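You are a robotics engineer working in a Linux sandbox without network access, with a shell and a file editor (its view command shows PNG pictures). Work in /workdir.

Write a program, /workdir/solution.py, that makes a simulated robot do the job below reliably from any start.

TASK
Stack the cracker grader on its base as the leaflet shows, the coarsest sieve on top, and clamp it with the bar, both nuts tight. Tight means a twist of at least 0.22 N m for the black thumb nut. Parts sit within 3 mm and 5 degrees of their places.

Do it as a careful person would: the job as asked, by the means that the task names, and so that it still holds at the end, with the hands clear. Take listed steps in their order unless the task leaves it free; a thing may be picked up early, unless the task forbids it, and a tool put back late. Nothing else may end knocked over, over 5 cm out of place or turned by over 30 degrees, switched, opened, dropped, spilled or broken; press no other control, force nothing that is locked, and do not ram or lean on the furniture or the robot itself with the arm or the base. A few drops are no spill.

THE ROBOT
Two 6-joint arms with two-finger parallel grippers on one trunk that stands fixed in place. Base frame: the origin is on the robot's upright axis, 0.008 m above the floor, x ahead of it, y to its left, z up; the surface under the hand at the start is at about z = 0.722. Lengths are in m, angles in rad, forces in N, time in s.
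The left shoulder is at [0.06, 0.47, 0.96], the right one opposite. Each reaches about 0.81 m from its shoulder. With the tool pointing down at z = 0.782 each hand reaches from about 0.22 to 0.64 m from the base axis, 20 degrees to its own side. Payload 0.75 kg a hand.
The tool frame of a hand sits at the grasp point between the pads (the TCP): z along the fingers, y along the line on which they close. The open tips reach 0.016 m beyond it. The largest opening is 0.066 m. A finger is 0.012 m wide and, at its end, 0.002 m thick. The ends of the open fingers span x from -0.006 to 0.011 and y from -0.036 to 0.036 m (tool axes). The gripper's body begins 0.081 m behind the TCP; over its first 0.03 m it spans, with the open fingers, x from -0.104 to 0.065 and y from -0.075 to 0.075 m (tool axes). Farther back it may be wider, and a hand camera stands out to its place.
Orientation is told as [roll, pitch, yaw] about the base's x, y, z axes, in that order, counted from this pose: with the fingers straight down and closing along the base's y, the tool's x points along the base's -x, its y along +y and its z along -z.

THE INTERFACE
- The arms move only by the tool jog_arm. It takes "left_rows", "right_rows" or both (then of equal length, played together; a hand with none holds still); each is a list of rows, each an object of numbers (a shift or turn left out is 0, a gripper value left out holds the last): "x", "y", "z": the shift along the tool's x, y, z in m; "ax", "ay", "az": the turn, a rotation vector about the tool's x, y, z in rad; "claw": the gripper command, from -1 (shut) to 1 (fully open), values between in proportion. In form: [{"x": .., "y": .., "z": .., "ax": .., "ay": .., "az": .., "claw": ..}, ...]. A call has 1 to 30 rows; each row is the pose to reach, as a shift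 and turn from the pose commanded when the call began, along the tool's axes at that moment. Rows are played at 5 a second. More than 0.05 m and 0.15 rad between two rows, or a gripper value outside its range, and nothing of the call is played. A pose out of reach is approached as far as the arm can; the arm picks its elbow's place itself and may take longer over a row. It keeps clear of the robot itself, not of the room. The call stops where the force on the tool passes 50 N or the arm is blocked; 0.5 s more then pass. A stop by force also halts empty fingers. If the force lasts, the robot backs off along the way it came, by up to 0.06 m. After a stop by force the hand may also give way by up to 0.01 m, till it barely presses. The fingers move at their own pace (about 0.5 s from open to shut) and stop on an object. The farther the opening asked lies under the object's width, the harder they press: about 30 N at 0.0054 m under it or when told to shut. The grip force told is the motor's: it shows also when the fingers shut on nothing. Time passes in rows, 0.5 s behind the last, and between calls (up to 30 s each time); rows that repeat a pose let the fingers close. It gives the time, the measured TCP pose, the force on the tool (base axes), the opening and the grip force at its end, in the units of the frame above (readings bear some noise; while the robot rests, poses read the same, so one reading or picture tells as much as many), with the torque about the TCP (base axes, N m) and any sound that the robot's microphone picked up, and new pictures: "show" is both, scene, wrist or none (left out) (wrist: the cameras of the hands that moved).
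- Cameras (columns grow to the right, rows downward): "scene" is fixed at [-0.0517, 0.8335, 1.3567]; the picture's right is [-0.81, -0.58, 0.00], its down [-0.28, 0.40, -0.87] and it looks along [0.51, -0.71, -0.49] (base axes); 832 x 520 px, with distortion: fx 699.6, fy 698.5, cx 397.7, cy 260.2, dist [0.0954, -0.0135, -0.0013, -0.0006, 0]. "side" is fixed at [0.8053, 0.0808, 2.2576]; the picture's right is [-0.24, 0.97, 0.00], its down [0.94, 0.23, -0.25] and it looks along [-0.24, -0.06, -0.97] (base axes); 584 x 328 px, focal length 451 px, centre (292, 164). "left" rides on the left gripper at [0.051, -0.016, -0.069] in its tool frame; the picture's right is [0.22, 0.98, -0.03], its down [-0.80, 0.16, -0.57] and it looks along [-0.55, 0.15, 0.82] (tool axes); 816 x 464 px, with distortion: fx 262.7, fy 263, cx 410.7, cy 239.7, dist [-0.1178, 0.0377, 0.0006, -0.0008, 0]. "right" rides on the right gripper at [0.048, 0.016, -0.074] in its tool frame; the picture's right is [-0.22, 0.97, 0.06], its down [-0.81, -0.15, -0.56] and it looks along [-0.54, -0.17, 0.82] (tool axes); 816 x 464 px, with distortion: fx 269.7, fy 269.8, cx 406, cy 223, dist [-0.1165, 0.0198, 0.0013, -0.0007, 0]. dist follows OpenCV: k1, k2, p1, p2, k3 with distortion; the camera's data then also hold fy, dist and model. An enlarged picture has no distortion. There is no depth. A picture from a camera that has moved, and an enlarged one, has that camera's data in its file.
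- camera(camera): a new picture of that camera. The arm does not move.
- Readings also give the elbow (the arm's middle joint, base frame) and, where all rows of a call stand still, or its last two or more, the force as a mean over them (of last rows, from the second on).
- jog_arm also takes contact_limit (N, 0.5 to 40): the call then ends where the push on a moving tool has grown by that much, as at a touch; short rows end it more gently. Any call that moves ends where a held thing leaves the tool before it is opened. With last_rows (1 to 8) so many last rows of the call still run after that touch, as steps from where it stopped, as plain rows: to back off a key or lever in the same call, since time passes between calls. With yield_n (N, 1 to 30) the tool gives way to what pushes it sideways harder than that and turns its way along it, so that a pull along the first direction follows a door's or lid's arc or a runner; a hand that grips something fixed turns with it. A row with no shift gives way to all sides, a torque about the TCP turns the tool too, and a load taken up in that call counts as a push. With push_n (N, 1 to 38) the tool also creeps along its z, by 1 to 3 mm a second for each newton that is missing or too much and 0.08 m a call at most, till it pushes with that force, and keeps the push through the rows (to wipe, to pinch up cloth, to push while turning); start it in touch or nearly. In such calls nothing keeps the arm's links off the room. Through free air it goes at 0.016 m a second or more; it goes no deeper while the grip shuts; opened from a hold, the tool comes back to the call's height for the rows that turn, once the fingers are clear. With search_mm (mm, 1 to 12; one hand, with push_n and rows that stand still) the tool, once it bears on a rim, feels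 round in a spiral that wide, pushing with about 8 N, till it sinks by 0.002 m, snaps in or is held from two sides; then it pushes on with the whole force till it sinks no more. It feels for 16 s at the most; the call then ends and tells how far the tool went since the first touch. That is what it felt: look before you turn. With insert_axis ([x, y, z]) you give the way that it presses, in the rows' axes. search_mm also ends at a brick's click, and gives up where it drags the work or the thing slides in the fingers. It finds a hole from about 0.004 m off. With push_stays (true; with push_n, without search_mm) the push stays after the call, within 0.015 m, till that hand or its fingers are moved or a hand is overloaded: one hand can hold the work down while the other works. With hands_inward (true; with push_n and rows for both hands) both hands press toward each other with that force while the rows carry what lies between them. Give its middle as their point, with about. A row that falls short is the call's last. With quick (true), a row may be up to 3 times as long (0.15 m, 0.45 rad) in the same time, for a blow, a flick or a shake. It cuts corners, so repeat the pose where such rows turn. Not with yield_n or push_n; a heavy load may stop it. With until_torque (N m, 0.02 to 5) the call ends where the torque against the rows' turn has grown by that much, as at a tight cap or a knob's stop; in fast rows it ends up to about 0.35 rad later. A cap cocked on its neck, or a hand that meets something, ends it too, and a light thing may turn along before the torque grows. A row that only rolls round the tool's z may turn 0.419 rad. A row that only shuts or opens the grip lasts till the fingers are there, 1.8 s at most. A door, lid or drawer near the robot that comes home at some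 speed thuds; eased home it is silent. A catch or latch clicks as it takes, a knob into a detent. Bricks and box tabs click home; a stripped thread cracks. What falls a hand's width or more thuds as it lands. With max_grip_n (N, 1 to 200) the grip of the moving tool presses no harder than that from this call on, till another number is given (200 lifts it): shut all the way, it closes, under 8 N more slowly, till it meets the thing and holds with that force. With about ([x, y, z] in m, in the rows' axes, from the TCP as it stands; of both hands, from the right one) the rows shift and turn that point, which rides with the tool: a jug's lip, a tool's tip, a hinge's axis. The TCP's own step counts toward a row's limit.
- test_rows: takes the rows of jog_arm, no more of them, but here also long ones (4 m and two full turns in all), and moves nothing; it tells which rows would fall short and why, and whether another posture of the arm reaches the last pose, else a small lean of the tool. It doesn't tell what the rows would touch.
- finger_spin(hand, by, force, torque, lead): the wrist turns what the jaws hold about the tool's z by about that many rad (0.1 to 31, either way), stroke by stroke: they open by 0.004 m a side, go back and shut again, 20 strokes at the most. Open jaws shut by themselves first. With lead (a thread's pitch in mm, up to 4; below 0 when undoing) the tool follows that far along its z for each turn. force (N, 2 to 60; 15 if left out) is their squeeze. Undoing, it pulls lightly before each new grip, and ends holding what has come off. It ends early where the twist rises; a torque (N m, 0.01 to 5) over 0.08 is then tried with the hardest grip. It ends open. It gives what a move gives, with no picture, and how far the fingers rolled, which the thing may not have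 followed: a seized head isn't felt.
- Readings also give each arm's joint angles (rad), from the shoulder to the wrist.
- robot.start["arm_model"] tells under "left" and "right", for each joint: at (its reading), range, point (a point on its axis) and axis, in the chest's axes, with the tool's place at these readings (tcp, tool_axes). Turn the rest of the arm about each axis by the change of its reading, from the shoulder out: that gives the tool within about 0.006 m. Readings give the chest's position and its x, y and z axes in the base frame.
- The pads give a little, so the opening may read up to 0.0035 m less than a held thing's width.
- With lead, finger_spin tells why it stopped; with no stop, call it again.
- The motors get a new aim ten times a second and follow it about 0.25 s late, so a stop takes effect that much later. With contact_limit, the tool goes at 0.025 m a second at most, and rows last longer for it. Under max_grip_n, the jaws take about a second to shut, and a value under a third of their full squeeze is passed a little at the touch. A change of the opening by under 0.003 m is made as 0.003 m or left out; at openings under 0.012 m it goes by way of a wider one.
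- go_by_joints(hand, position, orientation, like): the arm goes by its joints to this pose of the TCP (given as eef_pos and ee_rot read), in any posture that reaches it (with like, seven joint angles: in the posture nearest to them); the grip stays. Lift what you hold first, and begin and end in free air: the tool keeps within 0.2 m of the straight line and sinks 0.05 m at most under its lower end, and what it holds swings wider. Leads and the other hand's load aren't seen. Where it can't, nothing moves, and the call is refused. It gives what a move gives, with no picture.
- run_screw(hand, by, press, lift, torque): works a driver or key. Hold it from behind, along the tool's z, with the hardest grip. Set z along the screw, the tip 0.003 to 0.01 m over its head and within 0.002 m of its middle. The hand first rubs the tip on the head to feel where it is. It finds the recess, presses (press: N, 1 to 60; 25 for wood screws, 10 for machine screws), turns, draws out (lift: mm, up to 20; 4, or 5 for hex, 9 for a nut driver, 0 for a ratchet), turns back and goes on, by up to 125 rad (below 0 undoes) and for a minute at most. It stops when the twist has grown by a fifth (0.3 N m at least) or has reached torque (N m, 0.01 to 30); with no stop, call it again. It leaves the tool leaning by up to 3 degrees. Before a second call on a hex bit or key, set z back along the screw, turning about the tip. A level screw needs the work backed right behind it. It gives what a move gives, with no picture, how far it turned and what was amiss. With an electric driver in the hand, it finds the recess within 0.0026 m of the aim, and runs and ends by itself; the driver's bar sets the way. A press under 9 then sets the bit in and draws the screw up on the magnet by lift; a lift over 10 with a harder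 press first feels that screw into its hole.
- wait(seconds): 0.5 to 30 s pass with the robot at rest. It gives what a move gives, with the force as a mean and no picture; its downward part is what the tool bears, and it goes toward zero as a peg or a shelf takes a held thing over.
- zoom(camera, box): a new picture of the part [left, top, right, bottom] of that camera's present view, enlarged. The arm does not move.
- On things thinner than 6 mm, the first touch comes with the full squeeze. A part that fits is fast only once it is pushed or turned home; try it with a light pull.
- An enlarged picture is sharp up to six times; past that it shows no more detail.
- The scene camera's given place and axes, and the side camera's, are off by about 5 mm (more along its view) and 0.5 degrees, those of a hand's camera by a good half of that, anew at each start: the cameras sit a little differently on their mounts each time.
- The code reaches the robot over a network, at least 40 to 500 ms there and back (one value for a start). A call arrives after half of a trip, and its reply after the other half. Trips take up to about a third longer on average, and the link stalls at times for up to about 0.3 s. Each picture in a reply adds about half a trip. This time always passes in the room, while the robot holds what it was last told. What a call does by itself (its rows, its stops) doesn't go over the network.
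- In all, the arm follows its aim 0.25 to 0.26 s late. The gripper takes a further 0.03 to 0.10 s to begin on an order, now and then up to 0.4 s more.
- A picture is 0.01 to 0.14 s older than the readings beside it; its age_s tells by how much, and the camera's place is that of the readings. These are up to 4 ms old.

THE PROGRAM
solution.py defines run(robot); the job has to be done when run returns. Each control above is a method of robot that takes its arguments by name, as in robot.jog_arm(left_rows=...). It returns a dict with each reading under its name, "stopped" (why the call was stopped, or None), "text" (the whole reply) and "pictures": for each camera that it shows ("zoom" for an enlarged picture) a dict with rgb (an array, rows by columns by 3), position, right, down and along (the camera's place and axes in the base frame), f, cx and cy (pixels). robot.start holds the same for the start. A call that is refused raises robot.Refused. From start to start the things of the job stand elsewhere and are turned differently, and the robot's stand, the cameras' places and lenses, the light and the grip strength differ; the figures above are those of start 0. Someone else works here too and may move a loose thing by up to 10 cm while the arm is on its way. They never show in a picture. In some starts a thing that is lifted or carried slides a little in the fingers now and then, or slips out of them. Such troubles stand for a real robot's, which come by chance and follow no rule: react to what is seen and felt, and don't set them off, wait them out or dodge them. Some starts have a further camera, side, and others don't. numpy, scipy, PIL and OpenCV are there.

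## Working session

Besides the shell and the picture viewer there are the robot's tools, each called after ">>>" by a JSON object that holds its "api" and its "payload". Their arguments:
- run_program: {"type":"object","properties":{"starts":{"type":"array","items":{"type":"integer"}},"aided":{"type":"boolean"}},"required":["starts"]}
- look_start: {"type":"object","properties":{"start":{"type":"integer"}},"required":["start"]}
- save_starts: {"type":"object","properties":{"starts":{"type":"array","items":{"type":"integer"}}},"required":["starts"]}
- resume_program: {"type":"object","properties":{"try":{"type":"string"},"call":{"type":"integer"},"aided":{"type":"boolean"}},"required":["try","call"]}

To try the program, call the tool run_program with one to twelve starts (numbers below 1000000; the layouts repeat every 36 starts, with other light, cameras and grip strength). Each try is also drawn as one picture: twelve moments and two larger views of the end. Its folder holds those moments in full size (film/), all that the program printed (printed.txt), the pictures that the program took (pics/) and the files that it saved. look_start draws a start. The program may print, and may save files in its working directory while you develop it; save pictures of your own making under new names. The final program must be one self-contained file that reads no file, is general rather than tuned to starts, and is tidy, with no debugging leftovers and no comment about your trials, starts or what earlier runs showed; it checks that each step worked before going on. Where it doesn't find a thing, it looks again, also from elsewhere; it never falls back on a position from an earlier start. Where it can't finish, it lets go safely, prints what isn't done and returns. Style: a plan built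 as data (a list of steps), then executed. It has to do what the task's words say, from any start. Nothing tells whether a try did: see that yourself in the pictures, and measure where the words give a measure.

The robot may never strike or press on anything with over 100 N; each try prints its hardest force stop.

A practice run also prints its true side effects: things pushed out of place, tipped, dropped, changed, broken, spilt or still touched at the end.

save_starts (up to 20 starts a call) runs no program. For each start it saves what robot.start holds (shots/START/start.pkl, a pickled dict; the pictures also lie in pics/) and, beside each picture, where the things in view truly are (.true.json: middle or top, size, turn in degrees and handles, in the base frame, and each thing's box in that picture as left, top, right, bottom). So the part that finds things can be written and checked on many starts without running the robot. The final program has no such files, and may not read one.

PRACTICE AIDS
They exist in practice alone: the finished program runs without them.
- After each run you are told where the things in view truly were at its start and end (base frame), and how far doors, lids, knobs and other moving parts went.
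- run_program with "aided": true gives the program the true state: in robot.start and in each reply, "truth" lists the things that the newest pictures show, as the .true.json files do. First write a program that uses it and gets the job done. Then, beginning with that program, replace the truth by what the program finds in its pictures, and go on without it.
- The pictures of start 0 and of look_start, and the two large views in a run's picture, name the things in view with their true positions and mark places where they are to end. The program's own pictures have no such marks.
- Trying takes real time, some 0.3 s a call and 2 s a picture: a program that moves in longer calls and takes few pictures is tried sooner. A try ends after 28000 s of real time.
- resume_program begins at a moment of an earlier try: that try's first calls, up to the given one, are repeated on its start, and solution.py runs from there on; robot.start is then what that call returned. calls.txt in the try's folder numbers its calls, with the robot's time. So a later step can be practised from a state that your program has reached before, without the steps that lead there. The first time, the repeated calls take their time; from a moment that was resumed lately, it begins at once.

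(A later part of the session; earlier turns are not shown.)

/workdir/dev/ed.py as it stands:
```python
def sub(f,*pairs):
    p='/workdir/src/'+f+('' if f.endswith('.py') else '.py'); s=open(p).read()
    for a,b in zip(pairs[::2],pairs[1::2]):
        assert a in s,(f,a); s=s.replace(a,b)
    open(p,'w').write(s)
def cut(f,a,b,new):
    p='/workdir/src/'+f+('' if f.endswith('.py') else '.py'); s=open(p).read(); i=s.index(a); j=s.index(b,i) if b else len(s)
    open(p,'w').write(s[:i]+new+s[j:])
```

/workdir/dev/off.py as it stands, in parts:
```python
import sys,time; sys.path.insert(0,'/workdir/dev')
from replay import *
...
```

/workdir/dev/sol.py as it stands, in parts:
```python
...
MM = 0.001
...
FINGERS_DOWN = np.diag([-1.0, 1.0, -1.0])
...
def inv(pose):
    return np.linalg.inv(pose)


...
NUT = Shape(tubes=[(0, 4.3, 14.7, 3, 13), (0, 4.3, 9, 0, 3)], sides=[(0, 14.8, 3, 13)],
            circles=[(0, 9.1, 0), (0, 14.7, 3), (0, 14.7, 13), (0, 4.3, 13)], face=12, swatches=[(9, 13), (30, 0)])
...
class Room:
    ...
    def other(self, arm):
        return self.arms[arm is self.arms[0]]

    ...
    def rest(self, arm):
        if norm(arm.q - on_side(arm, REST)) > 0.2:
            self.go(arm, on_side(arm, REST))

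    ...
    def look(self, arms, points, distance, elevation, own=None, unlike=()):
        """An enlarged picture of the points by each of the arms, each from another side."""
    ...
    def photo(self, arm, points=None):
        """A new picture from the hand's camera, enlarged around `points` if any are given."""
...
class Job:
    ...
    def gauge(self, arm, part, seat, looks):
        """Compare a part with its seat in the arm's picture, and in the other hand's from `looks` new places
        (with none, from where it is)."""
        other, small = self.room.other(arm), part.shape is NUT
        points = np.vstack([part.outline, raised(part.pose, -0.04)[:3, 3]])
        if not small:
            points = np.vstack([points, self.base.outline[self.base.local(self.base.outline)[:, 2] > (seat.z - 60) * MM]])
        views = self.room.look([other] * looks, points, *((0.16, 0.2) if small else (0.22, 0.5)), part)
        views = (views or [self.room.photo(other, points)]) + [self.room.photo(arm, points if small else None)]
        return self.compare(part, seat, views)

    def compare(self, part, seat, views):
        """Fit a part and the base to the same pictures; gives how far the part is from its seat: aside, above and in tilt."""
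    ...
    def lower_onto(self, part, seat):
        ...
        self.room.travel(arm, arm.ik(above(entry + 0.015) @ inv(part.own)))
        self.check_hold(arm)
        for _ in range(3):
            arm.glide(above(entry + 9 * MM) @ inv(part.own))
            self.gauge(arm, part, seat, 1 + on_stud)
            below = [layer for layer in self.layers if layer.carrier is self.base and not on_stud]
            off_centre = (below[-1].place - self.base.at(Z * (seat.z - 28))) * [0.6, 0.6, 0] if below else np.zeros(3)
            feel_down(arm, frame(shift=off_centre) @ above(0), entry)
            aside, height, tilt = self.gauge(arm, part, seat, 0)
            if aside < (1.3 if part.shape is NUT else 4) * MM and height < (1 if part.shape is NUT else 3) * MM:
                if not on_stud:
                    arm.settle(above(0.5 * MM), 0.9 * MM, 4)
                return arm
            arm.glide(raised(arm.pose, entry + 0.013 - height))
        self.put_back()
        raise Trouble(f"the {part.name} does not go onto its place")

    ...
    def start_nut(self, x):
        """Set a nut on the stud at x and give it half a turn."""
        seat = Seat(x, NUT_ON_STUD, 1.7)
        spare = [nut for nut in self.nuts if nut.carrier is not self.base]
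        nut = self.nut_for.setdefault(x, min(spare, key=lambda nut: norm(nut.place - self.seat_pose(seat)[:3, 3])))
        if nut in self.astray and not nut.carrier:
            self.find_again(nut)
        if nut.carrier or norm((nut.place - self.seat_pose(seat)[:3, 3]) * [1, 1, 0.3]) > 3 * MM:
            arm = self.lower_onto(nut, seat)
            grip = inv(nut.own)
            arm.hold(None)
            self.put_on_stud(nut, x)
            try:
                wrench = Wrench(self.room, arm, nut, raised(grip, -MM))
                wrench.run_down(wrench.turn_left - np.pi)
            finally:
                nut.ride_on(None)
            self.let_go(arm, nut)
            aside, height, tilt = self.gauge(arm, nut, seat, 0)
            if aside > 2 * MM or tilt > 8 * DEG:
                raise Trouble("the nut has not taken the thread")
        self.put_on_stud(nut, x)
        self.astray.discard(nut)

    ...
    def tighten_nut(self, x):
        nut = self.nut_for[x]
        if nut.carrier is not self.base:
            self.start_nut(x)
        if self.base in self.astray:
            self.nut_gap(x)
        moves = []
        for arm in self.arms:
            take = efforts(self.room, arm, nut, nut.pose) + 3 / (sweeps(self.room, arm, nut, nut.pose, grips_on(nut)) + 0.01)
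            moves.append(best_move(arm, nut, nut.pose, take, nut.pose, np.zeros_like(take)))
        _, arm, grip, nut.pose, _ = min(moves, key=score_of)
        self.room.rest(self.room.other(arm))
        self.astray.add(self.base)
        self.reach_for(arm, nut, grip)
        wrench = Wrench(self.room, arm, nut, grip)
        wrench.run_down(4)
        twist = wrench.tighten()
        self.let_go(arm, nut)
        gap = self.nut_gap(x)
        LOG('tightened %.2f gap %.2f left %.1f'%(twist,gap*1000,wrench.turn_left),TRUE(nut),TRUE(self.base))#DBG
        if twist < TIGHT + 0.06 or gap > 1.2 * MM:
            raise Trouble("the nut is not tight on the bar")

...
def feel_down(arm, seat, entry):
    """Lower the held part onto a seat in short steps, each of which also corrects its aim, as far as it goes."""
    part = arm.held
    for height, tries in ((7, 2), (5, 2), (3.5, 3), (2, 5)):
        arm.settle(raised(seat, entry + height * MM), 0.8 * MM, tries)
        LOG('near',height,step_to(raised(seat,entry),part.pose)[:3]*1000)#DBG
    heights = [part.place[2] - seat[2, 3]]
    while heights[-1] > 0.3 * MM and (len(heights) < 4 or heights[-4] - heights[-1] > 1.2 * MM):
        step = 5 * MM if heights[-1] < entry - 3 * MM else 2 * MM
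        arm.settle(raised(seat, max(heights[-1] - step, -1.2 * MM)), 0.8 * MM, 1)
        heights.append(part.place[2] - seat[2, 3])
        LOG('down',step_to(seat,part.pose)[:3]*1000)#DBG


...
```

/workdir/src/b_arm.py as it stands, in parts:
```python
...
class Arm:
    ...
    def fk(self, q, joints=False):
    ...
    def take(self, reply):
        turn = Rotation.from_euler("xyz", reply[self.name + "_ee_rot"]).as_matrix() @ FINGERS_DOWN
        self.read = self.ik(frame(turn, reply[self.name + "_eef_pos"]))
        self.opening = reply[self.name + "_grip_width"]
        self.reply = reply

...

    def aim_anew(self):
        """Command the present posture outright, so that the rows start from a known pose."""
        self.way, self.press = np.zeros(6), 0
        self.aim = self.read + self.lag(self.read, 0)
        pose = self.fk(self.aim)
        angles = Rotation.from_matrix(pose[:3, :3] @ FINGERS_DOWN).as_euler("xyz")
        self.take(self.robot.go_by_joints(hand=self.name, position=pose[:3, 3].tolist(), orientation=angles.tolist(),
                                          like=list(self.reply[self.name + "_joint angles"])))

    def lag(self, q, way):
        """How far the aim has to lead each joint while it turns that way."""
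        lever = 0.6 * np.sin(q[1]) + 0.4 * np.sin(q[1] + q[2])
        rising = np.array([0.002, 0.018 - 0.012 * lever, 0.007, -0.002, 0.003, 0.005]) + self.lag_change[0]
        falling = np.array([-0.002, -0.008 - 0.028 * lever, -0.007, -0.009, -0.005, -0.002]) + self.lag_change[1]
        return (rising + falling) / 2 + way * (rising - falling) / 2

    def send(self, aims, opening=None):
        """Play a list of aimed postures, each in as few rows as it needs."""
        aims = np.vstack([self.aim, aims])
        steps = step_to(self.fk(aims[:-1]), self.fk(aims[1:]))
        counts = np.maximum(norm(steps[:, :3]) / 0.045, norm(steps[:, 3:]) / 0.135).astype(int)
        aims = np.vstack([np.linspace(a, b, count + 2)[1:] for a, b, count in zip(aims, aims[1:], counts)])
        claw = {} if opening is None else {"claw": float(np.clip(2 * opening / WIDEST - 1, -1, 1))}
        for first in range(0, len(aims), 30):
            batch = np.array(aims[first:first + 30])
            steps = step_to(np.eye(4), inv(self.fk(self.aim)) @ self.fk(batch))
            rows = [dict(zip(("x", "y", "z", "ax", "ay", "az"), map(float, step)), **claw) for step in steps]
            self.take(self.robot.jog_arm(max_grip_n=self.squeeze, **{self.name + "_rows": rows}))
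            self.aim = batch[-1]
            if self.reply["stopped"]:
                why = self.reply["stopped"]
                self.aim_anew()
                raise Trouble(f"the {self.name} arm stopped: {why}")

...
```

```bash
cd /workdir && cat > /tmp/e3.py <<'EOF'
import sys; sys.path.insert(0,'/workdir/dev')
from ed import *
cut('b_arm','    def aim_anew','    def lag','''    def aim_anew(self):
        """Command the present posture outright, so that the rows start from a known pose."""
        self.aim, self.way, self.press = self.read, np.zeros(6), 0
        aim = self.read + self.lag(self.read, 0)
        pose = self.fk(aim)
        angles = Rotation.from_matrix(pose[:3, :3] @ FINGERS_DOWN).as_euler("xyz")
        self.take(self.robot.go_by_joints(hand=self.name, position=pose[:3, 3].tolist(), orientation=angles.tolist(),
                                          like=list(self.reply[self.name + "_joint angles"])))
        self.aim = aim

''')
sub('b_arm','''            if self.reply["stopped"]:
                why = self.reply["stopped"]
''','''            fell_short = "out of reach" in self.reply["text"] or abs(self.aim - self.read).max() > 0.15
            if why := self.reply["stopped"] or fell_short and "it fell short":
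''')
sub('k_job','''    while heights[-1] > 0.3 * MM and (len(heights) < 4 or heights[-4] - heights[-1] > 1.2 * MM):
''','''    for count in range(20):
        if heights[-1] < 0.3 * MM or count > 2 and max(heights[-4:]) < heights[-1] + MM:
            break
''','''        views = self.room.look([other] * looks, points, *((0.16, 0.2) if small else (0.22, 0.5)), part)
        views = (views or [self.room.photo(other, points)]) + [self.room.photo(arm, points if small else None)]
        return self.compare(part, seat, views)
''','''        own = [self.room.photo(arm, points if small else None)]
        views = self.room.look([other] * looks, points, *((0.16, 0.2) if small else (0.22, 0.5)), part, unlike=own)
        return self.compare(part, seat, (views or [self.room.photo(other, points)]) + own)
''','''aside < (1.3 if part.shape is NUT else 4)''','''aside < (2.3 if part.shape is NUT else 4)''',
'''            grip = inv(nut.own)
''','''            self.room.rest(self.room.other(arm))
            grip = inv(nut.own)
''','''            aside, height, tilt = self.gauge(arm, nut, seat, 0)
''','''            aside, _, tilt = self.gauge(arm, nut, seat, 1)
''','''            aside, height, tilt = self.gauge(arm, part, seat, 0)
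''','''            aside, height, _ = self.gauge(arm, part, seat, 0)
''')
EOF
python3 /tmp/e3.py; grep -n "unlike" src/*.py | cut -c1-150; dev/mk 026_start256 11
```

```text
src/f_room.py:97:    def vantage(self, arm, points, distance, elevation, own=None, unlike=(), facing=np.zeros(3)):
src/f_room.py:99:        and not along the lines of sight `unlike`."""
src/f_room.py:107:        for line in unlike:
src/f_room.py:124:    def look(self, arms, points, distance, elevation, own=None, unlike=()):
src/f_room.py:128:            lines = [view.pose[:3, 3] - points.mean(0) for view in [*unlike, *views]]
src/k_job.py:175:        views = self.room.look([other] * looks, points, *((0.16, 0.2) if small else (0.22, 0.5)), part, unlike=own)
resume 026_start256 call 379
```

>>> {"api": "resume_program", "payload": {"try": "026_start256", "call": 379, "aided": true}}

```text
start 256: the program ran to its end; ended at 1476 s after 302 calls; force stops 0; side effects: none; picture: runs/027_start256/film.png
truly, at the start (base frame, m): grader base middle [0.51, -0.051, 0.829], turned -122.0 degrees; crumb pan middle [0.587, -0.415, 0.752], turned -27.0 degrees; medium sieve middle [0.365, 0.335, 0.754], turned -52.0 degrees; fine sieve middle [0.579, 0.326, 0.751], turned 80.0 degrees; coarse sieve middle [0.362, 0.146, 0.754], turned 125.0 degrees; grader lid middle [0.527, -0.253, 0.749], turned 132.0 degrees; clamp bar middle [0.347, -0.307, 0.742], turned 89.0 degrees; black thumb nut middle [0.354, -0.149, 0.735], turned -151.0 degrees; black thumb nut middle [0.43, -0.385, 0.743], turned -81.0 degrees; grader parts board middle [0.418, 0.243, 0.732], turned -90.0 degrees; grader parts board middle [0.442, -0.334, 0.732], turned -98.0 degrees
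truly, at the end (base frame, m): grader base middle [0.513, -0.049, 0.829], turned -122.0 degrees; crumb pan middle [0.513, -0.048, 0.79], turned 20.0 degrees; medium sieve middle [0.513, -0.048, 0.817], turned 63.0 degrees; fine sieve middle [0.513, -0.049, 0.844], turned 72.0 degrees; coarse sieve middle [0.513, -0.049, 0.872], turned 103.0 degrees; grader lid middle [0.513, -0.049, 0.894], turned -141.0 degrees; clamp bar middle [0.513, -0.049, 0.914], turned -122.0 degrees; black thumb nut middle [0.557, 0.02, 0.926], turned 120.0 degrees; black thumb nut middle [0.469, -0.118, 0.926], turned 90.0 degrees; brown mailer left inner wall middle [0.33, -0.592, 0.73], turned to 0.0 degrees (shut 90.0, open 0.0); brown mailer left wall top middle [0.334, -0.621, 0.73], turned to 0.0 degrees (shut 90.0, open 0.0); brown mailer left outer wall middle [0.338, -0.651, 0.73], turned to 0.0 degrees (shut 90.0, open 0.0); brown mailer left back ear middle [0.424, -0.642, 0.73], turned to 0.0 degrees (shut 90.0, open 0.0); brown mailer left front ear middle [0.252, -0.665, 0.73], turned to -0.0 degrees (shut 90.0, open 0.0); grader parts board middle [0.442, -0.334, 0.732], turned -98.0 degrees; brown mailer left lid wing middle [0.515, -0.645, 0.73], turned to 0.0 degrees (shut 90.0, open 0.0)
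truly, parts that move: brown mailer left inner wall turns from 90 (shut) to 0 (open) degrees: 0 at the start, 0 to 0 on the way, 0 at the end; brown mailer left wall top turns from 90 (shut) to 0 (open) degrees: 0 at the start, 0 to 0 on the way, 0 at the end; brown mailer left back ear turns from 90 (shut) to 0 (open) degrees: 0 at the start, 0 to 0 on the way, 0 at the end; brown mailer left outer wall turns from 90 (shut) to 0 (open) degrees: 0 at the start, 0 to 0 on the way, 0 at the end; brown mailer left front ear turns from 90 (shut) to 0 (open) degrees: -0 at the start, -0 to -0 on the way, -0 at the end; brown mailer left lid wing turns from 90 (shut) to 0 (open) degrees: 0 at the start, 0 to 0 on the way, 0 at the end
```

```bash
cd /workdir && dev/lg 027 | grep -E "STEP|Trouble|GAVE|DONE|creep|wrench|gauge|Error|File|tight" | cut -c1-150 | head -50;  dev/lg 027 | grep swing | grep -v "swing 0.00" | awk 'NR%3==0' | cut -c1-150 | head -16
```

```text
STEP 11 start the first nut 379 598 cpu 1
 402 650 gauge nut 0.94 base [1. -0.1 0.6 0.5] miss [-2.1 -2.3 7.9 -11.9 14.9] TM(-0 -4 7.9 t1)
 414 660 gauge nut 0.96 base [-0.2 -0.2 -2. 2.2] miss [0.5 0.1 0.4 1.8 1.5] TM(1 -1 -0.1 t0)
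 416 669 wrench right sweep 40 lean 43 left 43.9
 423 687 creep [0.5 1.2 -0. ] drift [0.26 0.62 -0. ] sweep 40
 432 705 gauge nut 0.95 base [-0.2 -1.3 2. 0.1] miss [-0.2 -0.1 0. 1.7 2.8] TM(1 -1 -0.1 t0)
STEP 12 tighten the first nut 432 705 cpu 7
 442 726 wrench left sweep 70 lean 43 left 41.9
 449 751 creep [0.82 -0.14 -0. ] drift [0.41 -0.07 -0. ] sweep 70
 456 776 creep [0.79 0.12 0. ] drift [0.81 -0.01 -0. ] sweep 70
 489 901 creep [1.7 -0.6 0. ] drift [1.2 -0.2 -0. ] sweep 70
 496 926 creep [0.23 0.87 0. ] drift [1.4 0.3 -0. ] sweep 70
 503 952 creep [-0.48 0.69 0. ] drift [1.1 0.6 0. ] sweep 70
 551 1062 gauge nut 0.87 base [0.23 0.06 0.22 -0.35] miss [-0.7 -0.2 -1.2 -23.2 65.1] TM(1 -1 0.0 t0)
 551 1062 tightened 0.42 gap -1.23 left 1.0 T(557 21 926 y120 t0) T(513 -48 829 y-122 t0 s0.975)
STEP 13 start the second nut 551 1062 cpu 14
 571 1114 gauge nut 0.97 base [-1.4 -0. -0.4 1.7] miss [0.8 -1.5 7.5 1.8 7. ] TM(1 -1 7.9 t0)
 585 1125 gauge nut 0.95 base [0.23 0.91 0.21 0.69] miss [-0.9 -0. 0.6 -0.3 2.4] TM(0 1 -0.1 t0)
 587 1137 wrench right sweep 170 lean 7 left 44.7
 598 1167 gauge nut 0.95 base [-0.02 0.52 0.73 -0.6 ] miss [-0.39 0.04 -0.16 -0.39 0.58] TM(0 1 -0.1 t0)
STEP 14 tighten the second nut 598 1167 cpu 19
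 606 1190 wrench right sweep 280 lean 0 left 40.9
 679 1465 gauge nut 0.83 base [0.3 -0.2 0.4 1.8] miss [-0.3 0.5 0.2 -1.3 -2.1] TM(-1 1 0.0 t0)
 679 1465 tightened 0.52 gap 0.19 left -0.4 T(469 -118 926 y90 t0) T(513 -49 829 y-122 t0 s0.975)
DONE 679 1465
 421 684 swing 0.70 left 41.8 open 28.5 T 0.32 [-0.69 0.31 0.26] Fz -3.0 T(554 18 934 y15 t0) T(510 -51 829 y-122 t0 s0.975)
 443 731 swing 1.22 left 40.6 open 28.5 T 0.30 [1.2 0.2 -2.6] Fz 0.1 T(555 18 934 y-116 t0) T(511 -51 829 y-122 t0 s0.975)
 450 756 swing 1.22 left 37.0 open 28.3 T 0.30 [1.5 0.3 2.2] Fz 0.4 T(556 17 933 y33 t0) T(511 -51 829 y-123 t0 s0.975)
 457 781 swing 1.22 left 33.3 open 28.5 T 0.31 [0.7 0.5 1.1] Fz -0.1 T(556 18 932 y-176 t0) T(511 -51 829 y-123 t0 s0.975)
 464 806 swing 1.22 left 29.6 open 28.3 T 0.30 [0.7 -0. 1.7] Fz -0.5 T(556 18 932 y-27 t0) T(512 -51 829 y-123 t0 s0.975)
 470 831 swing 1.22 left 26.0 open 28.3 T 0.29 [0.9 -0.2 1.8] Fz -0.6 T(556 18 931 y121 t0) T(512 -51 829 y-123 t0 s0.975)
 477 857 swing 1.22 left 22.3 open 28.2 T 0.31 [0.37 -0. 0.91] Fz 0.5 T(557 18 930 y-91 t0) T(512 -50 829 y-123 t0 s0.975)
 483 881 swing 1.22 left 18.7 open 28.1 T 0.29 [1.7 0.2 0.9] Fz 0.6 T(558 18 929 y58 t0) T(513 -50 829 y-123 t0 s0.975)
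 490 906 swing 1.22 left 15.0 open 28.1 T 0.33 [0.9 1.6 1.6] Fz -0.6 T(559 18 929 y-153 t0) T(513 -50 829 y-124 t0 s0.975)
 497 932 swing 1.22 left 11.3 open 27.9 T 0.24 [0.9 -0.8 1.5] Fz 0.2 T(559 18 928 y-5 t0) T(514 -50 829 y-124 t0 s0.975)
 504 957 swing 1.22 left 7.7 open 27.9 T 0.27 [0.7 -0.8 1.1] Fz 0.9 T(558 19 927 y144 t0) T(513 -49 829 y-123 t0 s0.975)
 511 982 swing 1.21 left 4.0 open 27.9 T 0.28 [0.6 -0.6 1.4] Fz 0.6 T(558 19 927 y-66 t0) T(513 -49 829 y-123 t0 s0.975)
 517 994 swing 0.45 left 3.6 open 27.9 T 0.07 [-0.6 1.8 -3.5] Fz 5.6 T(557 20 926 y-92 t0) T(513 -49 829 y-123 t0 s0.975)
 520 999 swing 1.12 left 2.9 open 27.9 T 0.31 [0.3 1.3 -3.1] Fz 7.5 T(558 20 926 y-130 t0) T(513 -49 829 y-123 t0 s0.975)
 525 1008 swing 0.22 left 2.7 open 28.1 T 0.18 [0.3 1.2 0.9] Fz 8.7 T(558 20 926 y-143 t0) T(514 -49 829 y-122 t0 s0.975)
 528 1013 swing 0.90 left 2.0 open 27.9 T 0.25 [0.7 0.9 1.2] Fz 12.3 T(558 20 926 y178 t0) T(514 -49 829 y-122 t0 s0.975)
```

```bash
cd /workdir && dev/mk && python3 -c "print([k+36*(20+i) for i,k in enumerate((17,19,23,27,30,34,12,22))])"; df -h /workdir | tail -1
```

```text
[737, 775, 815, 855, 894, 934, 948, 994]
/dev/vda        252G  5.1G   77G   7% /
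```

>>> {"api": "run_program", "payload": {"starts": [737,775,815,855,894,934,948,994], "aided": true}}

```text
start 737: the program ran to its end; ended at 1439 s after 680 calls; force stops 0; side effects: none; picture: runs/028_start737/film.png
truly, at the start (base frame, m): grader base middle [0.414, 0.209, 0.845], turned 0.0 degrees; crumb pan middle [0.326, 0.536, 0.763], turned -67.0 degrees; fine sieve middle [0.648, -0.203, 0.763], turned -141.0 degrees; medium sieve middle [0.475, 0.582, 0.763], turned 131.0 degrees; coarse sieve middle [0.578, -0.044, 0.763], turned 159.0 degrees; grader lid middle [0.394, 0.375, 0.758], turned -119.0 degrees; clamp bar middle [0.419, -0.125, 0.751], turned 83.0 degrees; black thumb nut middle [0.432, -0.005, 0.751], turned 10.0 degrees; black thumb nut middle [0.463, -0.195, 0.751], turned 101.0 degrees; grader parts board middle [0.515, -0.118, 0.741], turned -82.0 degrees; brown mailer left front ear middle [0.511, -0.387, 0.738], turned to -0.0 degrees (shut 90.0, open 0.0)
truly, at the end (base frame, m): grader base middle [0.414, 0.209, 0.845], turned 0.0 degrees; crumb pan middle [0.413, 0.21, 0.803], turned -118.0 degrees; fine sieve middle [0.414, 0.21, 0.832], turned -99.0 degrees; medium sieve middle [0.414, 0.21, 0.861], turned -49.0 degrees; coarse sieve middle [0.413, 0.21, 0.89], turned -160.0 degrees; grader lid middle [0.414, 0.21, 0.915], turned -118.0 degrees; clamp bar middle [0.414, 0.209, 0.936], turned 180.0 degrees; black thumb nut middle [0.501, 0.209, 0.949], turned -63.0 degrees; black thumb nut middle [0.326, 0.209, 0.949], turned -104.0 degrees; grader parts board middle [0.414, 0.477, 0.741], turned -78.0 degrees; brown mailer right front ear middle [0.363, -0.581, 0.738], turned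 to -0.0 degrees (shut 90.0, open 0.0); brown mailer front wall middle [0.436, -0.483, 0.738], turned to 0.0 degrees (shut 90.0, open 0.0); brown mailer right outer wall middle [0.43, -0.636, 0.738], turned to 0.0 degrees (shut 90.0, open 0.0); brown mailer middle [0.506, -0.536, 0.738], turned -127.0 degrees; brown mailer right wall top middle [0.412, -0.66, 0.738], turned to 0.0 degrees (shut 90.0, open 0.0); brown mailer right inner wall middle [0.394, -0.683, 0.738], turned to 0.0 degrees (shut 90.0, open 0.0)
truly, parts that move: brown mailer left front ear turns from 90 (shut) to 0 (open) degrees: -0 at the start, -0 to -0 on the way, -0 at the end; brown mailer right front ear turns from 90 (shut) to 0 (open) degrees: -0 at the start, -0 to -0 on the way, -0 at the end; brown mailer front wall turns from 90 (shut) to 0 (open) degrees: 0 at the start, 0 to 0 on the way, 0 at the end; brown mailer right outer wall turns from 90 (shut) to 0 (open) degrees: 0 at the start, 0 to 0 on the way, 0 at the end; brown mailer right wall top turns from 90 (shut) to 0 (open) degrees: 0 at the start, 0 to 0 on the way, 0 at the end; brown mailer right inner wall turns from 90 (shut) to 0 (open) degrees: 0 at the start, 0 to 0 on the way, 0 at the end; brown mailer left outer wall turns from 90 (shut) to 0 (open) degrees: 0 at the start, 0 to 0 on the way, 0 at the end; brown mailer left wall top turns from 90 (shut) to 0 (open) degrees: 0 at the start, 0 to 0 on the way, 0 at the end

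start 775: the program ran to its end; ended at 1361 s after 637 calls; force stops 0; side effects: none; picture: runs/028_start775/film.png
truly, at the start (base frame, m): grader base middle [0.436, 0.129, 0.847], turned -29.0 degrees; crumb pan middle [0.611, 0.486, 0.764], turned 121.0 degrees; fine sieve middle [0.563, -0.138, 0.764], turned 26.0 degrees; medium sieve middle [0.425, 0.501, 0.764], turned -75.0 degrees; coarse sieve middle [0.433, 0.342, 0.764], turned 91.0 degrees; grader lid middle [0.56, -0.333, 0.759], turned 78.0 degrees; clamp bar middle [0.348, -0.17, 0.752], turned -96.0 degrees; black thumb nut middle [0.432, -0.026, 0.752], turned 154.0 degrees; black thumb nut middle [0.382, -0.235, 0.752], turned -173.0 degrees; grader parts board middle [0.467, -0.177, 0.741], turned -108.0 degrees; brown mailer left inner wall middle [0.291, -0.404, 0.739], turned to 0.0 degrees (shut 90.0, open 0.0); brown mailer left wall top middle [0.295, -0.433, 0.739], turned to 0.0 degrees (shut 90.0, open 0.0); brown mailer left back ear middle [0.385, -0.454, 0.739], turned to 0.0 degrees (shut 90.0, open 0.0)
truly, at the end (base frame, m): grader base middle [0.436, 0.127, 0.847], turned -29.0 degrees; crumb pan middle [0.435, 0.127, 0.804], turned 4.0 degrees; fine sieve middle [0.435, 0.128, 0.834], turned 83.0 degrees; medium sieve middle [0.436, 0.128, 0.863], turned -47.0 degrees; coarse sieve middle [0.436, 0.127, 0.893], turned 128.0 degrees; grader lid middle [0.435, 0.127, 0.918], turned -173.0 degrees; clamp bar middle [0.436, 0.128, 0.939], turned -29.0 degrees; black thumb nut middle [0.359, 0.171, 0.952], turned 16.0 degrees; black thumb nut middle [0.513, 0.084, 0.952], turned -20.0 degrees; brown mailer left outer wall middle [0.299, -0.462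, 0.739], turned to 0.0 degrees (shut 90.0, open 0.0); brown mailer left back ear middle [0.385, -0.454, 0.739], turned to 0.0 degrees (shut 90.0, open 0.0); brown mailer left wall top middle [0.295, -0.433, 0.739], turned to 0.0 degrees (shut 90.0, open 0.0); brown mailer middle [0.316, -0.586, 0.739], turned -82.0 degrees; brown mailer left inner wall middle [0.291, -0.404, 0.739], turned to 0.0 degrees (shut 90.0, open 0.0); brown mailer back wall middle [0.403, -0.575, 0.739], turned to -0.0 degrees (shut 90.0, open 0.0); brown mailer left front ear middle [0.213, -0.477, 0.739], turned to -0.0 degrees (shut 90.0, open 0.0)
truly, parts that move: brown mailer left inner wall turns from 90 (shut) to 0 (open) degrees: 0 at the start, 0 to 0 on the way, 0 at the end; brown mailer left wall top turns from 90 (shut) to 0 (open) degrees: 0 at the start, 0 to 0 on the way, 0 at the end; brown mailer left back ear turns from 90 (shut) to 0 (open) degrees: 0 at the start, 0 to 0 on the way, 0 at the end; brown mailer left outer wall turns from 90 (shut) to 0 (open) degrees: 0 at the start, 0 to 0 on the way, 0 at the end; brown mailer back wall turns from 90 (shut) to 0 (open) degrees: -0 at the start, -0 to -0 on the way, -0 at the end; brown mailer left front ear turns from 90 (shut) to 0 (open) degrees: -0 at the start, -0 to -0 on the way, -0 at the end; brown mailer left lid wing turns from 90 (shut) to 0 (open) degrees: 0 at the start, 0 to 0 on the way, 0 at the end; brown mailer lid turns from 90 (shut) to 0 (open) degrees: -0 at the start, -0 to -0 on the way, -0 at the end

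start 815: the program ran to its end; ended at 509 s after 257 calls; force stops 0; side effects: none; picture: runs/028_start815/film.png
truly, at the start (base frame, m): grader base middle [0.537, 0.113, 0.835], turned 95.0 degrees; crumb pan middle [0.513, -0.121, 0.754], turned -97.0 degrees; fine sieve middle [0.515, -0.33, 0.754], turned -87.0 degrees; medium sieve middle [0.398, 0.497, 0.754], turned -92.0 degrees; coarse sieve middle [0.386, 0.331, 0.754], turned -148.0 degrees; grader lid middle [0.594, 0.46, 0.75], turned 86.0 degrees; clamp bar middle [0.348, -0.142, 0.742], turned 72.0 degrees; black thumb nut middle [0.544, -0.251, 0.743], turned -40.0 degrees; black thumb nut middle [0.386, -0.256, 0.743], turned 31.0 degrees; grader parts board middle [0.456, -0.194, 0.732], turned -91.0 degrees; brown mailer left inner wall middle [0.349, -0.44, 0.73], turned to 0.0 degrees (shut 90.0, open 0.0); brown mailer left wall top middle [0.36, -0.467, 0.73], turned to 0.0 degrees (shut 90.0, open 0.0); brown mailer left back ear middle [0.453, -0.463, 0.73], turned to 0.0 degrees (shut 90.0, open 0.0); brown mailer left outer wall middle [0.372, -0.495, 0.73], turned to 0.0 degrees (shut 90.0, open 0.0); grader parts board middle [0.476, 0.395, 0.732], turned -94.0 degrees; brown mailer left lid wing middle [0.542, -0.443, 0.73], turned to 0.0 degrees (shut 90.0, open 0.0)
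truly, at the end (base frame, m): grader base middle [0.537, 0.113, 0.835], turned 95.0 degrees; crumb pan middle [0.538, 0.112, 0.794], turned 60.0 degrees; fine sieve middle [0.519, -0.316, 0.754], turned 84.0 degrees; medium sieve middle [0.398, 0.497, 0.754], turned -92.0 degrees; coarse sieve middle [0.386, 0.331, 0.754], turned -148.0 degrees; grader lid middle [0.594, 0.46, 0.75], turned 86.0 degrees; clamp bar middle [0.348, -0.142, 0.742], turned 72.0 degrees; black thumb nut middle [0.551, -0.243, 0.743], turned -43.0 degrees; black thumb nut middle [0.386, -0.256, 0.743], turned 31.0 degrees; brown mailer left wall top middle [0.36, -0.467, 0.73], turned to 0.0 degrees (shut 90.0, open 0.0); brown mailer left outer wall middle [0.372, -0.495, 0.73], turned to 0.0 degrees (shut 90.0, open 0.0); brown mailer left front ear middle [0.293, -0.531, 0.73], turned to -0.0 degrees (shut 90.0, open 0.0); brown mailer left inner wall middle [0.349, -0.44, 0.73], turned to 0.0 degrees (shut 90.0, open 0.0); brown mailer left back ear middle [0.453, -0.463, 0.73], turned to 0.0 degrees (shut 90.0, open 0.0); brown mailer middle [0.421, -0.61, 0.73], turned -67.0 degrees; brown mailer front wall middle [0.34, -0.644, 0.73], turned to 0.0 degrees (shut 90.0, open 0.0)
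truly, parts that move: brown mailer left inner wall turns from 90 (shut) to 0 (open) degrees: 0 at the start, 0 to 0 on the way, 0 at the end; brown mailer left wall top turns from 90 (shut) to 0 (open) degrees: 0 at the start, 0 to 0 on the way, 0 at the end; brown mailer left back ear turns from 90 (shut) to 0 (open) degrees: 0 at the start, 0 to 0 on the way, 0 at the end; brown mailer left outer wall turns from 90 (shut) to 0 (open) degrees: 0 at the start, 0 to 0 on the way, 0 at the end; brown mailer left lid wing turns from 90 (shut) to 0 (open) degrees: 0 at the start, 0 to 0 on the way, 0 at the end; brown mailer left front ear turns from 90 (shut) to 0 (open) degrees: -0 at the start, -0 to -0 on the way, -0 at the end; brown mailer front wall turns from 90 (shut) to 0 (open) degrees: 0 at the start, 0 to 0 on the way, 0 at the end; brown mailer back wall turns from 90 (shut) to 0 (open) degrees: -0 at the start, -0 to -0 on the way, -0 at the end

start 855: the program ran to its end; ended at 1503 s after 840 calls; force stops 0; side effects: none; picture: runs/028_start855/film.png
truly, at the start (base frame, m): grader base middle [0.543, 0.004, 0.818], turned -40.0 degrees; crumb pan middle [0.642, 0.365, 0.747], turned 63.0 degrees; fine sieve middle [0.49, 0.224, 0.747], turned 170.0 degrees; medium sieve middle [0.586, -0.395, 0.747], turned -128.0 degrees; coarse sieve middle [0.444, 0.385, 0.747], turned 81.0 degrees; grader lid middle [0.551, -0.18, 0.743], turned -5.0 degrees; clamp bar middle [0.364, -0.263, 0.737], turned 85.0 degrees; black thumb nut middle [0.44, -0.155, 0.737], turned 157.0 degrees; black thumb nut middle [0.423, -0.357, 0.737], turned -180.0 degrees; grader parts board middle [0.513, 0.307, 0.727], turned -88.0 degrees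; grader parts board middle [0.493, -0.277, 0.727], turned -90.0 degrees
truly, at the end (base frame, m): grader base middle [0.54, 0.0, 0.818], turned -43.0 degrees; crumb pan middle [0.541, 0.0, 0.781], turned 4.0 degrees; fine sieve middle [0.54, 0.001, 0.807], turned 64.0 degrees; medium sieve middle [0.54, 0.002, 0.833], turned -57.0 degrees; coarse sieve middle [0.539, 0.002, 0.859], turned 149.0 degrees; grader lid middle [0.538, 0.002, 0.881], turned 52.0 degrees; clamp bar middle [0.54, 0.001, 0.899], turned -43.0 degrees; black thumb nut middle [0.483, 0.053, 0.911], turned -84.0 degrees; black thumb nut middle [0.597, -0.053, 0.911], turned 110.0 degrees; brown mailer left inner wall middle [0.328, -0.61, 0.724], turned to 0.0 degrees (shut 90.0, open 0.0); brown mailer left wall top middle [0.347, -0.633, 0.724], turned to 0.0 degrees (shut 90.0, open 0.0); brown mailer left back ear middle [0.435, -0.604, 0.724], turned to 0.0 degrees (shut 90.0, open 0.0); brown mailer left outer wall middle [0.366, -0.656, 0.724], turned to 0.0 degrees (shut 90.0, open 0.0); brown mailer left lid wing middle [0.514, -0.559, 0.724], turned to 0.0 degrees (shut 90.0, open 0.0); brown mailer left front ear middle [0.301, -0.713, 0.724], turned to -0.0 degrees (shut 90.0, open 0.0); grader parts board middle [0.513, 0.307, 0.727], turned -88.0 degrees
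truly, parts that move: brown mailer left inner wall turns from 90 (shut) to 0 (open) degrees: 0 at the start, 0 to 0 on the way, 0 at the end; brown mailer left wall top turns from 90 (shut) to 0 (open) degrees: 0 at the start, 0 to 0 on the way, 0 at the end; brown mailer left back ear turns from 90 (shut) to 0 (open) degrees: 0 at the start, 0 to 0 on the way, 0 at the end; brown mailer left outer wall turns from 90 (shut) to 0 (open) degrees: 0 at the start, 0 to 0 on the way, 0 at the end; brown mailer left lid wing turns from 90 (shut) to 0 (open) degrees: 0 at the start, 0 to 0 on the way, 0 at the end; brown mailer left front ear turns from 90 (shut) to 0 (open) degrees: -0 at the start, -0 to -0 on the way, -0 at the end; brown mailer back wall turns from 90 (shut) to 0 (open) degrees: -0 at the start, -0 to -0 on the way, -0 at the end; brown mailer lid turns from 90 (shut) to 0 (open) degrees: -0 at the start, -0 to -0 on the way, -0 at the end

start 894: the program ran to its end; ended at 1380 s after 653 calls; force stops 0; side effects: none; picture: runs/028_start894/film.png
truly, at the start (base frame, m): grader base middle [0.453, 0.097, 0.831], turned 5.0 degrees; crumb pan middle [0.394, 0.464, 0.757], turned 133.0 degrees; fine sieve middle [0.594, -0.311, 0.757], turned -30.0 degrees; medium sieve middle [0.394, 0.321, 0.757], turned -2.0 degrees; coarse sieve middle [0.561, 0.467, 0.757], turned 155.0 degrees; grader lid middle [0.474, -0.132, 0.753], turned -66.0 degrees; clamp bar middle [0.346, -0.216, 0.746], turned 91.0 degrees; black thumb nut middle [0.32, -0.026, 0.738], turned 71.0 degrees; black thumb nut middle [0.42, -0.257, 0.746], turned -139.0 degrees; grader parts board middle [0.434, -0.2, 0.736], turned -78.0 degrees; brown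 mailer left inner wall middle [0.366, -0.468, 0.733], turned to 0.0 degrees (shut 90.0, open 0.0); brown mailer left wall top middle [0.379, -0.494, 0.733], turned to 0.0 degrees (shut 90.0, open 0.0); brown mailer left back ear middle [0.471, -0.485, 0.733], turned to 0.0 degrees (shut 90.0, open 0.0); brown mailer left lid wing middle [0.558, -0.458, 0.733], turned to 0.0 degrees (shut 90.0, open 0.0); brown mailer left outer wall middle [0.392, -0.521, 0.733], turned to 0.0 degrees (shut 90.0, open 0.0)
truly, at the end (base frame, m): grader base middle [0.454, 0.098, 0.831], turned 6.0 degrees; crumb pan middle [0.453, 0.098, 0.792], turned -124.0 degrees; fine sieve middle [0.453, 0.097, 0.819], turned 62.0 degrees; medium sieve middle [0.453, 0.097, 0.846], turned 73.0 degrees; coarse sieve middle [0.453, 0.096, 0.873], turned 70.0 degrees; grader lid middle [0.454, 0.096, 0.896], turned -89.0 degrees; clamp bar middle [0.453, 0.098, 0.915], turned -174.0 degrees; black thumb nut middle [0.534, 0.106, 0.927], turned -30.0 degrees; black thumb nut middle [0.373, 0.089, 0.927], turned 42.0 degrees; brown mailer left inner wall middle [0.366, -0.468, 0.733], turned to 0.0 degrees (shut 90.0, open 0.0); brown mailer left wall top middle [0.379, -0.494, 0.733], turned to 0.0 degrees (shut 90.0, open 0.0); brown mailer left outer wall middle [0.392, -0.521, 0.733], turned to 0.0 degrees (shut 90.0, open 0.0); brown mailer left front ear middle [0.316, -0.563, 0.733], turned to -0.0 degrees (shut 90.0, open 0.0); brown mailer left back ear middle [0.471, -0.485, 0.733], turned to 0.0 degrees (shut 90.0, open 0.0); brown mailer middle [0.449, -0.633, 0.733], turned -63.0 degrees; brown mailer front wall middle [0.37, -0.672, 0.733], turned to 0.0 degrees (shut 90.0, open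 0.0)
truly, parts that move: brown mailer left inner wall turns from 90 (shut) to 0 (open) degrees: 0 at the start, 0 to 0 on the way, 0 at the end; brown mailer left wall top turns from 90 (shut) to 0 (open) degrees: 0 at the start, 0 to 0 on the way, 0 at the end; brown mailer left back ear turns from 90 (shut) to 0 (open) degrees: 0 at the start, 0 to 0 on the way, 0 at the end; brown mailer left lid wing turns from 90 (shut) to 0 (open) degrees: 0 at the start, 0 to 0 on the way, 0 at the end; brown mailer left outer wall turns from 90 (shut) to 0 (open) degrees: 0 at the start, 0 to 0 on the way, 0 at the end; brown mailer left front ear turns from 90 (shut) to 0 (open) degrees: -0 at the start, -0 to -0 on the way, -0 at the end; brown mailer front wall turns from 90 (shut) to 0 (open) degrees: 0 at the start, 0 to 0 on the way, 0 at the end; brown mailer back wall turns from 90 (shut) to 0 (open) degrees: -0 at the start, -0 to -0 on the way, -0 at the end

start 934: the program ran to its end; ended at 1407 s after 652 calls; force stops 0; side effects: none; picture: runs/028_start934/film.png
truly, at the start (base frame, m): grader base middle [0.475, 0.127, 0.84], turned 47.0 degrees; crumb pan middle [0.265, 0.517, 0.761], turned -180.0 degrees; medium sieve middle [0.467, -0.099, 0.761], turned 124.0 degrees; fine sieve middle [0.302, 0.348, 0.761], turned -34.0 degrees; coarse sieve middle [0.458, 0.539, 0.761], turned 176.0 degrees; grader lid middle [0.53, -0.26, 0.757], turned 65.0 degrees; clamp bar middle [0.263, -0.154, 0.749], turned -86.0 degrees; black thumb nut middle [0.359, -0.102, 0.75], turned 91.0 degrees; black thumb nut middle [0.357, -0.241, 0.75], turned -77.0 degrees; grader parts board middle [0.396, -0.163, 0.739], turned -87.0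 degrees; grader parts board middle [0.374, 0.421, 0.739], turned -85.0 degrees; grader leaflet middle [0.737, 0.203, 0.868], turned -85.0 degrees; brown mailer left lid wing middle [0.447, -0.434, 0.737], turned to 0.0 degrees (shut 90.0, open 0.0)
truly, at the end (base frame, m): grader base middle [0.473, 0.127, 0.84], turned 48.0 degrees; crumb pan middle [0.474, 0.127, 0.799], turned 52.0 degrees; medium sieve middle [0.474, 0.128, 0.828], turned 87.0 degrees; fine sieve middle [0.474, 0.128, 0.856], turned 26.0 degrees; coarse sieve middle [0.474, 0.127, 0.885], turned -58.0 degrees; grader lid middle [0.474, 0.127, 0.909], turned -87.0 degrees; clamp bar middle [0.473, 0.128, 0.929], turned -132.0 degrees; black thumb nut middle [0.53, 0.191, 0.942], turned -16.0 degrees; black thumb nut middle [0.416, 0.064, 0.942], turned 34.0 degrees; brown mailer left inner wall middle [0.285, -0.539, 0.737], turned to 0.0 degrees (shut 90.0, open 0.0); brown mailer left wall top middle [0.31, -0.555, 0.737], turned to 0.0 degrees (shut 90.0, open 0.0); brown mailer left back ear middle [0.385, -0.5, 0.737], turned to 0.0 degrees (shut 90.0, open 0.0); brown mailer left outer wall middle [0.335, -0.571, 0.737], turned to 0.0 degrees (shut 90.0, open 0.0); grader parts board middle [0.374, 0.421, 0.739], turned -85.0 degrees; brown mailer left lid wing middle [0.447, -0.434, 0.737], turned to 0.0 degrees (shut 90.0, open 0.0); brown mailer left front ear middle [0.29, -0.645, 0.737], turned to -0.0 degrees (shut 90.0, open 0.0)
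truly, parts that move: brown mailer left lid wing turns from 90 (shut) to 0 (open) degrees: 0 at the start, 0 to 0 on the way, 0 at the end; brown mailer left back ear turns from 90 (shut) to 0 (open) degrees: 0 at the start, 0 to 0 on the way, 0 at the end; brown mailer left wall top turns from 90 (shut) to 0 (open) degrees: 0 at the start, 0 to 0 on the way, 0 at the end; brown mailer left inner wall turns from 90 (shut) to 0 (open) degrees: 0 at the start, 0 to 0 on the way, 0 at the end; brown mailer left outer wall turns from 90 (shut) to 0 (open) degrees: 0 at the start, 0 to 0 on the way, 0 at the end; brown mailer left front ear turns from 90 (shut) to 0 (open) degrees: -0 at the start, -0 to -0 on the way, -0 at the end; brown mailer back wall turns from 90 (shut) to 0 (open) degrees: -0 at the start, -0 to -0 on the way, -0 at the end; brown mailer lid turns from 90 (shut) to 0 (open) degrees: -0 at the start, -0 to -0 on the way, -0 at the end

start 948: the program ran to its end; ended at 1263 s after 669 calls; force stops 0; side effects: none; picture: runs/028_start948/film.png
truly, at the start (base frame, m): grader base middle [0.373, 0.08, 0.843], turned 3.0 degrees; crumb pan middle [0.312, 0.434, 0.759], turned 53.0 degrees; fine sieve middle [0.577, -0.321, 0.759], turned 76.0 degrees; medium sieve middle [0.339, 0.286, 0.759], turned -179.0 degrees; coarse sieve middle [0.473, 0.448, 0.759], turned 28.0 degrees; grader lid middle [0.529, -0.118, 0.754], turned -137.0 degrees; clamp bar middle [0.36, -0.19, 0.746], turned 93.0 degrees; black thumb nut middle [0.41, -0.199, 0.747], turned -65.0 degrees; black thumb nut middle [0.416, -0.263, 0.747], turned 121.0 degrees; grader parts board middle [0.45, -0.191, 0.736], turned -87.0 degrees; grader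 parts board middle [0.396, 0.384, 0.736], turned -89.0 degrees; brown mailer left inner wall middle [0.447, -0.384, 0.734], turned to 0.0 degrees (shut 90.0, open 0.0); brown mailer left wall top middle [0.448, -0.413, 0.734], turned to 0.0 degrees (shut 90.0, open 0.0); brown mailer left front ear middle [0.363, -0.45, 0.734], turned to -0.0 degrees (shut 90.0, open 0.0); grader leaflet middle [0.735, 0.165, 0.865], turned -94.0 degrees; brown mailer left outer wall middle [0.449, -0.443, 0.734], turned to 0.0 degrees (shut 90.0, open 0.0)
truly, at the end (base frame, m): grader base middle [0.374, 0.08, 0.843], turned 3.0 degrees; crumb pan middle [0.374, 0.08, 0.8], turned 175.0 degrees; fine sieve middle [0.375, 0.08, 0.83], turned 67.0 degrees; medium sieve middle [0.374, 0.08, 0.86], turned -54.0 degrees; coarse sieve middle [0.375, 0.08, 0.89], turned 70.0 degrees; grader lid middle [0.374, 0.08, 0.915], turned -164.0 degrees; clamp bar middle [0.375, 0.08, 0.936], turned 3.0 degrees; black thumb nut middle [0.464, 0.084, 0.949], turned 96.0 degrees; black thumb nut middle [0.416, -0.263, 0.747], turned 121.0 degrees; brown mailer left front ear middle [0.363, -0.45, 0.734], turned to -0.0 degrees (shut 90.0, open 0.0); brown mailer front wall middle [0.367, -0.572, 0.734], turned to 0.0 degrees (shut 90.0, open 0.0); grader parts board middle [0.396, 0.384, 0.736], turned -89.0 degrees; brown mailer left outer wall middle [0.449, -0.443, 0.734], turned to 0.0 degrees (shut 90.0, open 0.0); brown mailer middle [0.454, -0.568, 0.734], turned -88.0 degrees; brown mailer left wall top middle [0.448, -0.413, 0.734], turned to 0.0 degrees (shut 90.0, open 0.0); brown mailer left inner wall middle [0.447, -0.384, 0.734], turned to 0.0 degrees (shut 90.0, open 0.0)
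truly, parts that move: brown mailer left inner wall turns from 90 (shut) to 0 (open) degrees: 0 at the start, 0 to 0 on the way, 0 at the end; brown mailer left wall top turns from 90 (shut) to 0 (open) degrees: 0 at the start, 0 to 0 on the way, 0 at the end; brown mailer left front ear turns from 90 (shut) to 0 (open) degrees: -0 at the start, -0 to -0 on the way, -0 at the end; brown mailer left outer wall turns from 90 (shut) to 0 (open) degrees: 0 at the start, 0 to 0 on the way, 0 at the end; brown mailer front wall turns from 90 (shut) to 0 (open) degrees: 0 at the start, 0 to 0 on the way, 0 at the end; brown mailer right front ear turns from 90 (shut) to 0 (open) degrees: -0 at the start, -0 to -0 on the way, -0 at the end; brown mailer left back ear turns from 90 (shut) to 0 (open) degrees: 0 at the start, 0 to 0 on the way, 0 at the end; brown mailer right outer wall turns from 90 (shut) to 0 (open) degrees: 0 at the start, 0 to 0 on the way, 0 at the end

start 994: the program ran to its end; ended at 1239 s after 565 calls; force stops 0; side effects: none; picture: runs/028_start994/film.png
truly, at the start (base frame, m): grader base middle [0.371, 0.074, 0.829], turned -4.0 degrees; crumb pan middle [0.446, -0.108, 0.751], turned 125.0 degrees; medium sieve middle [0.337, 0.319, 0.751], turned 40.0 degrees; fine sieve middle [0.57, -0.312, 0.749], turned 165.0 degrees; coarse sieve middle [0.509, 0.459, 0.751], turned -140.0 degrees; grader lid middle [0.322, 0.473, 0.746], turned -140.0 degrees; clamp bar middle [0.308, -0.119, 0.739], turned -111.0 degrees; black thumb nut middle [0.472, -0.207, 0.739], turned -47.0 degrees; black thumb nut middle [0.35, -0.247, 0.739], turned -52.0 degrees; grader parts board middle [0.408, 0.378, 0.729], turned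 -95.0 degrees; grader parts board middle [0.399, -0.192, 0.729], turned -84.0 degrees
truly, at the end (base frame, m): grader base middle [0.371, 0.074, 0.829], turned -4.0 degrees; crumb pan middle [0.371, 0.074, 0.788], turned 129.0 degrees; medium sieve middle [0.371, 0.074, 0.817], turned 154.0 degrees; fine sieve middle [0.371, 0.074, 0.845], turned -162.0 degrees; coarse sieve middle [0.372, 0.074, 0.874], turned 162.0 degrees; grader lid middle [0.373, 0.073, 0.897], turned 25.0 degrees; clamp bar middle [0.371, 0.073, 0.917], turned -4.0 degrees; black thumb nut middle [0.456, 0.068, 0.93], turned -77.0 degrees; black thumb nut middle [0.286, 0.08, 0.93], turned 99.0 degrees; brown mailer left outer wall middle [0.374, -0.477, 0.726], turned to 0.0 degrees (shut 90.0, open 0.0); brown mailer left front ear middle [0.292, -0.451, 0.726], turned to -0.0 degrees (shut 90.0, open 0.0); brown mailer left wall top middle [0.384, -0.449, 0.726], turned to 0.0 degrees (shut 90.0, open 0.0); brown mailer left inner wall middle [0.394, -0.421, 0.726], turned to 0.0 degrees (shut 90.0, open 0.0); brown mailer middle [0.332, -0.595, 0.726], turned -110.0 degrees; brown mailer front wall middle [0.25, -0.565, 0.726], turned to 0.0 degrees (shut 90.0, open 0.0); brown mailer left back ear middle [0.455, -0.509, 0.726], turned to 0.0 degrees (shut 90.0, open 0.0)
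truly, parts that move: brown mailer left outer wall turns from 90 (shut) to 0 (open) degrees: 0 at the start, 0 to 0 on the way, 0 at the end; brown mailer left front ear turns from 90 (shut) to 0 (open) degrees: -0 at the start, -0 to -0 on the way, -0 at the end; brown mailer left wall top turns from 90 (shut) to 0 (open) degrees: 0 at the start, 0 to 0 on the way, 0 at the end; brown mailer left inner wall turns from 90 (shut) to 0 (open) degrees: 0 at the start, 0 to 0 on the way, 0 at the end; brown mailer front wall turns from 90 (shut) to 0 (open) degrees: 0 at the start, 0 to 0 on the way, 0 at the end; brown mailer left back ear turns from 90 (shut) to 0 (open) degrees: 0 at the start, 0 to 0 on the way, 0 at the end; brown mailer back wall turns from 90 (shut) to 0 (open) degrees: -0 at the start, -0 to -0 on the way, -0 at the end; brown mailer left lid wing turns from 90 (shut) to 0 (open) degrees: 0 at the start, 0 to 0 on the way, 0 at the end
```

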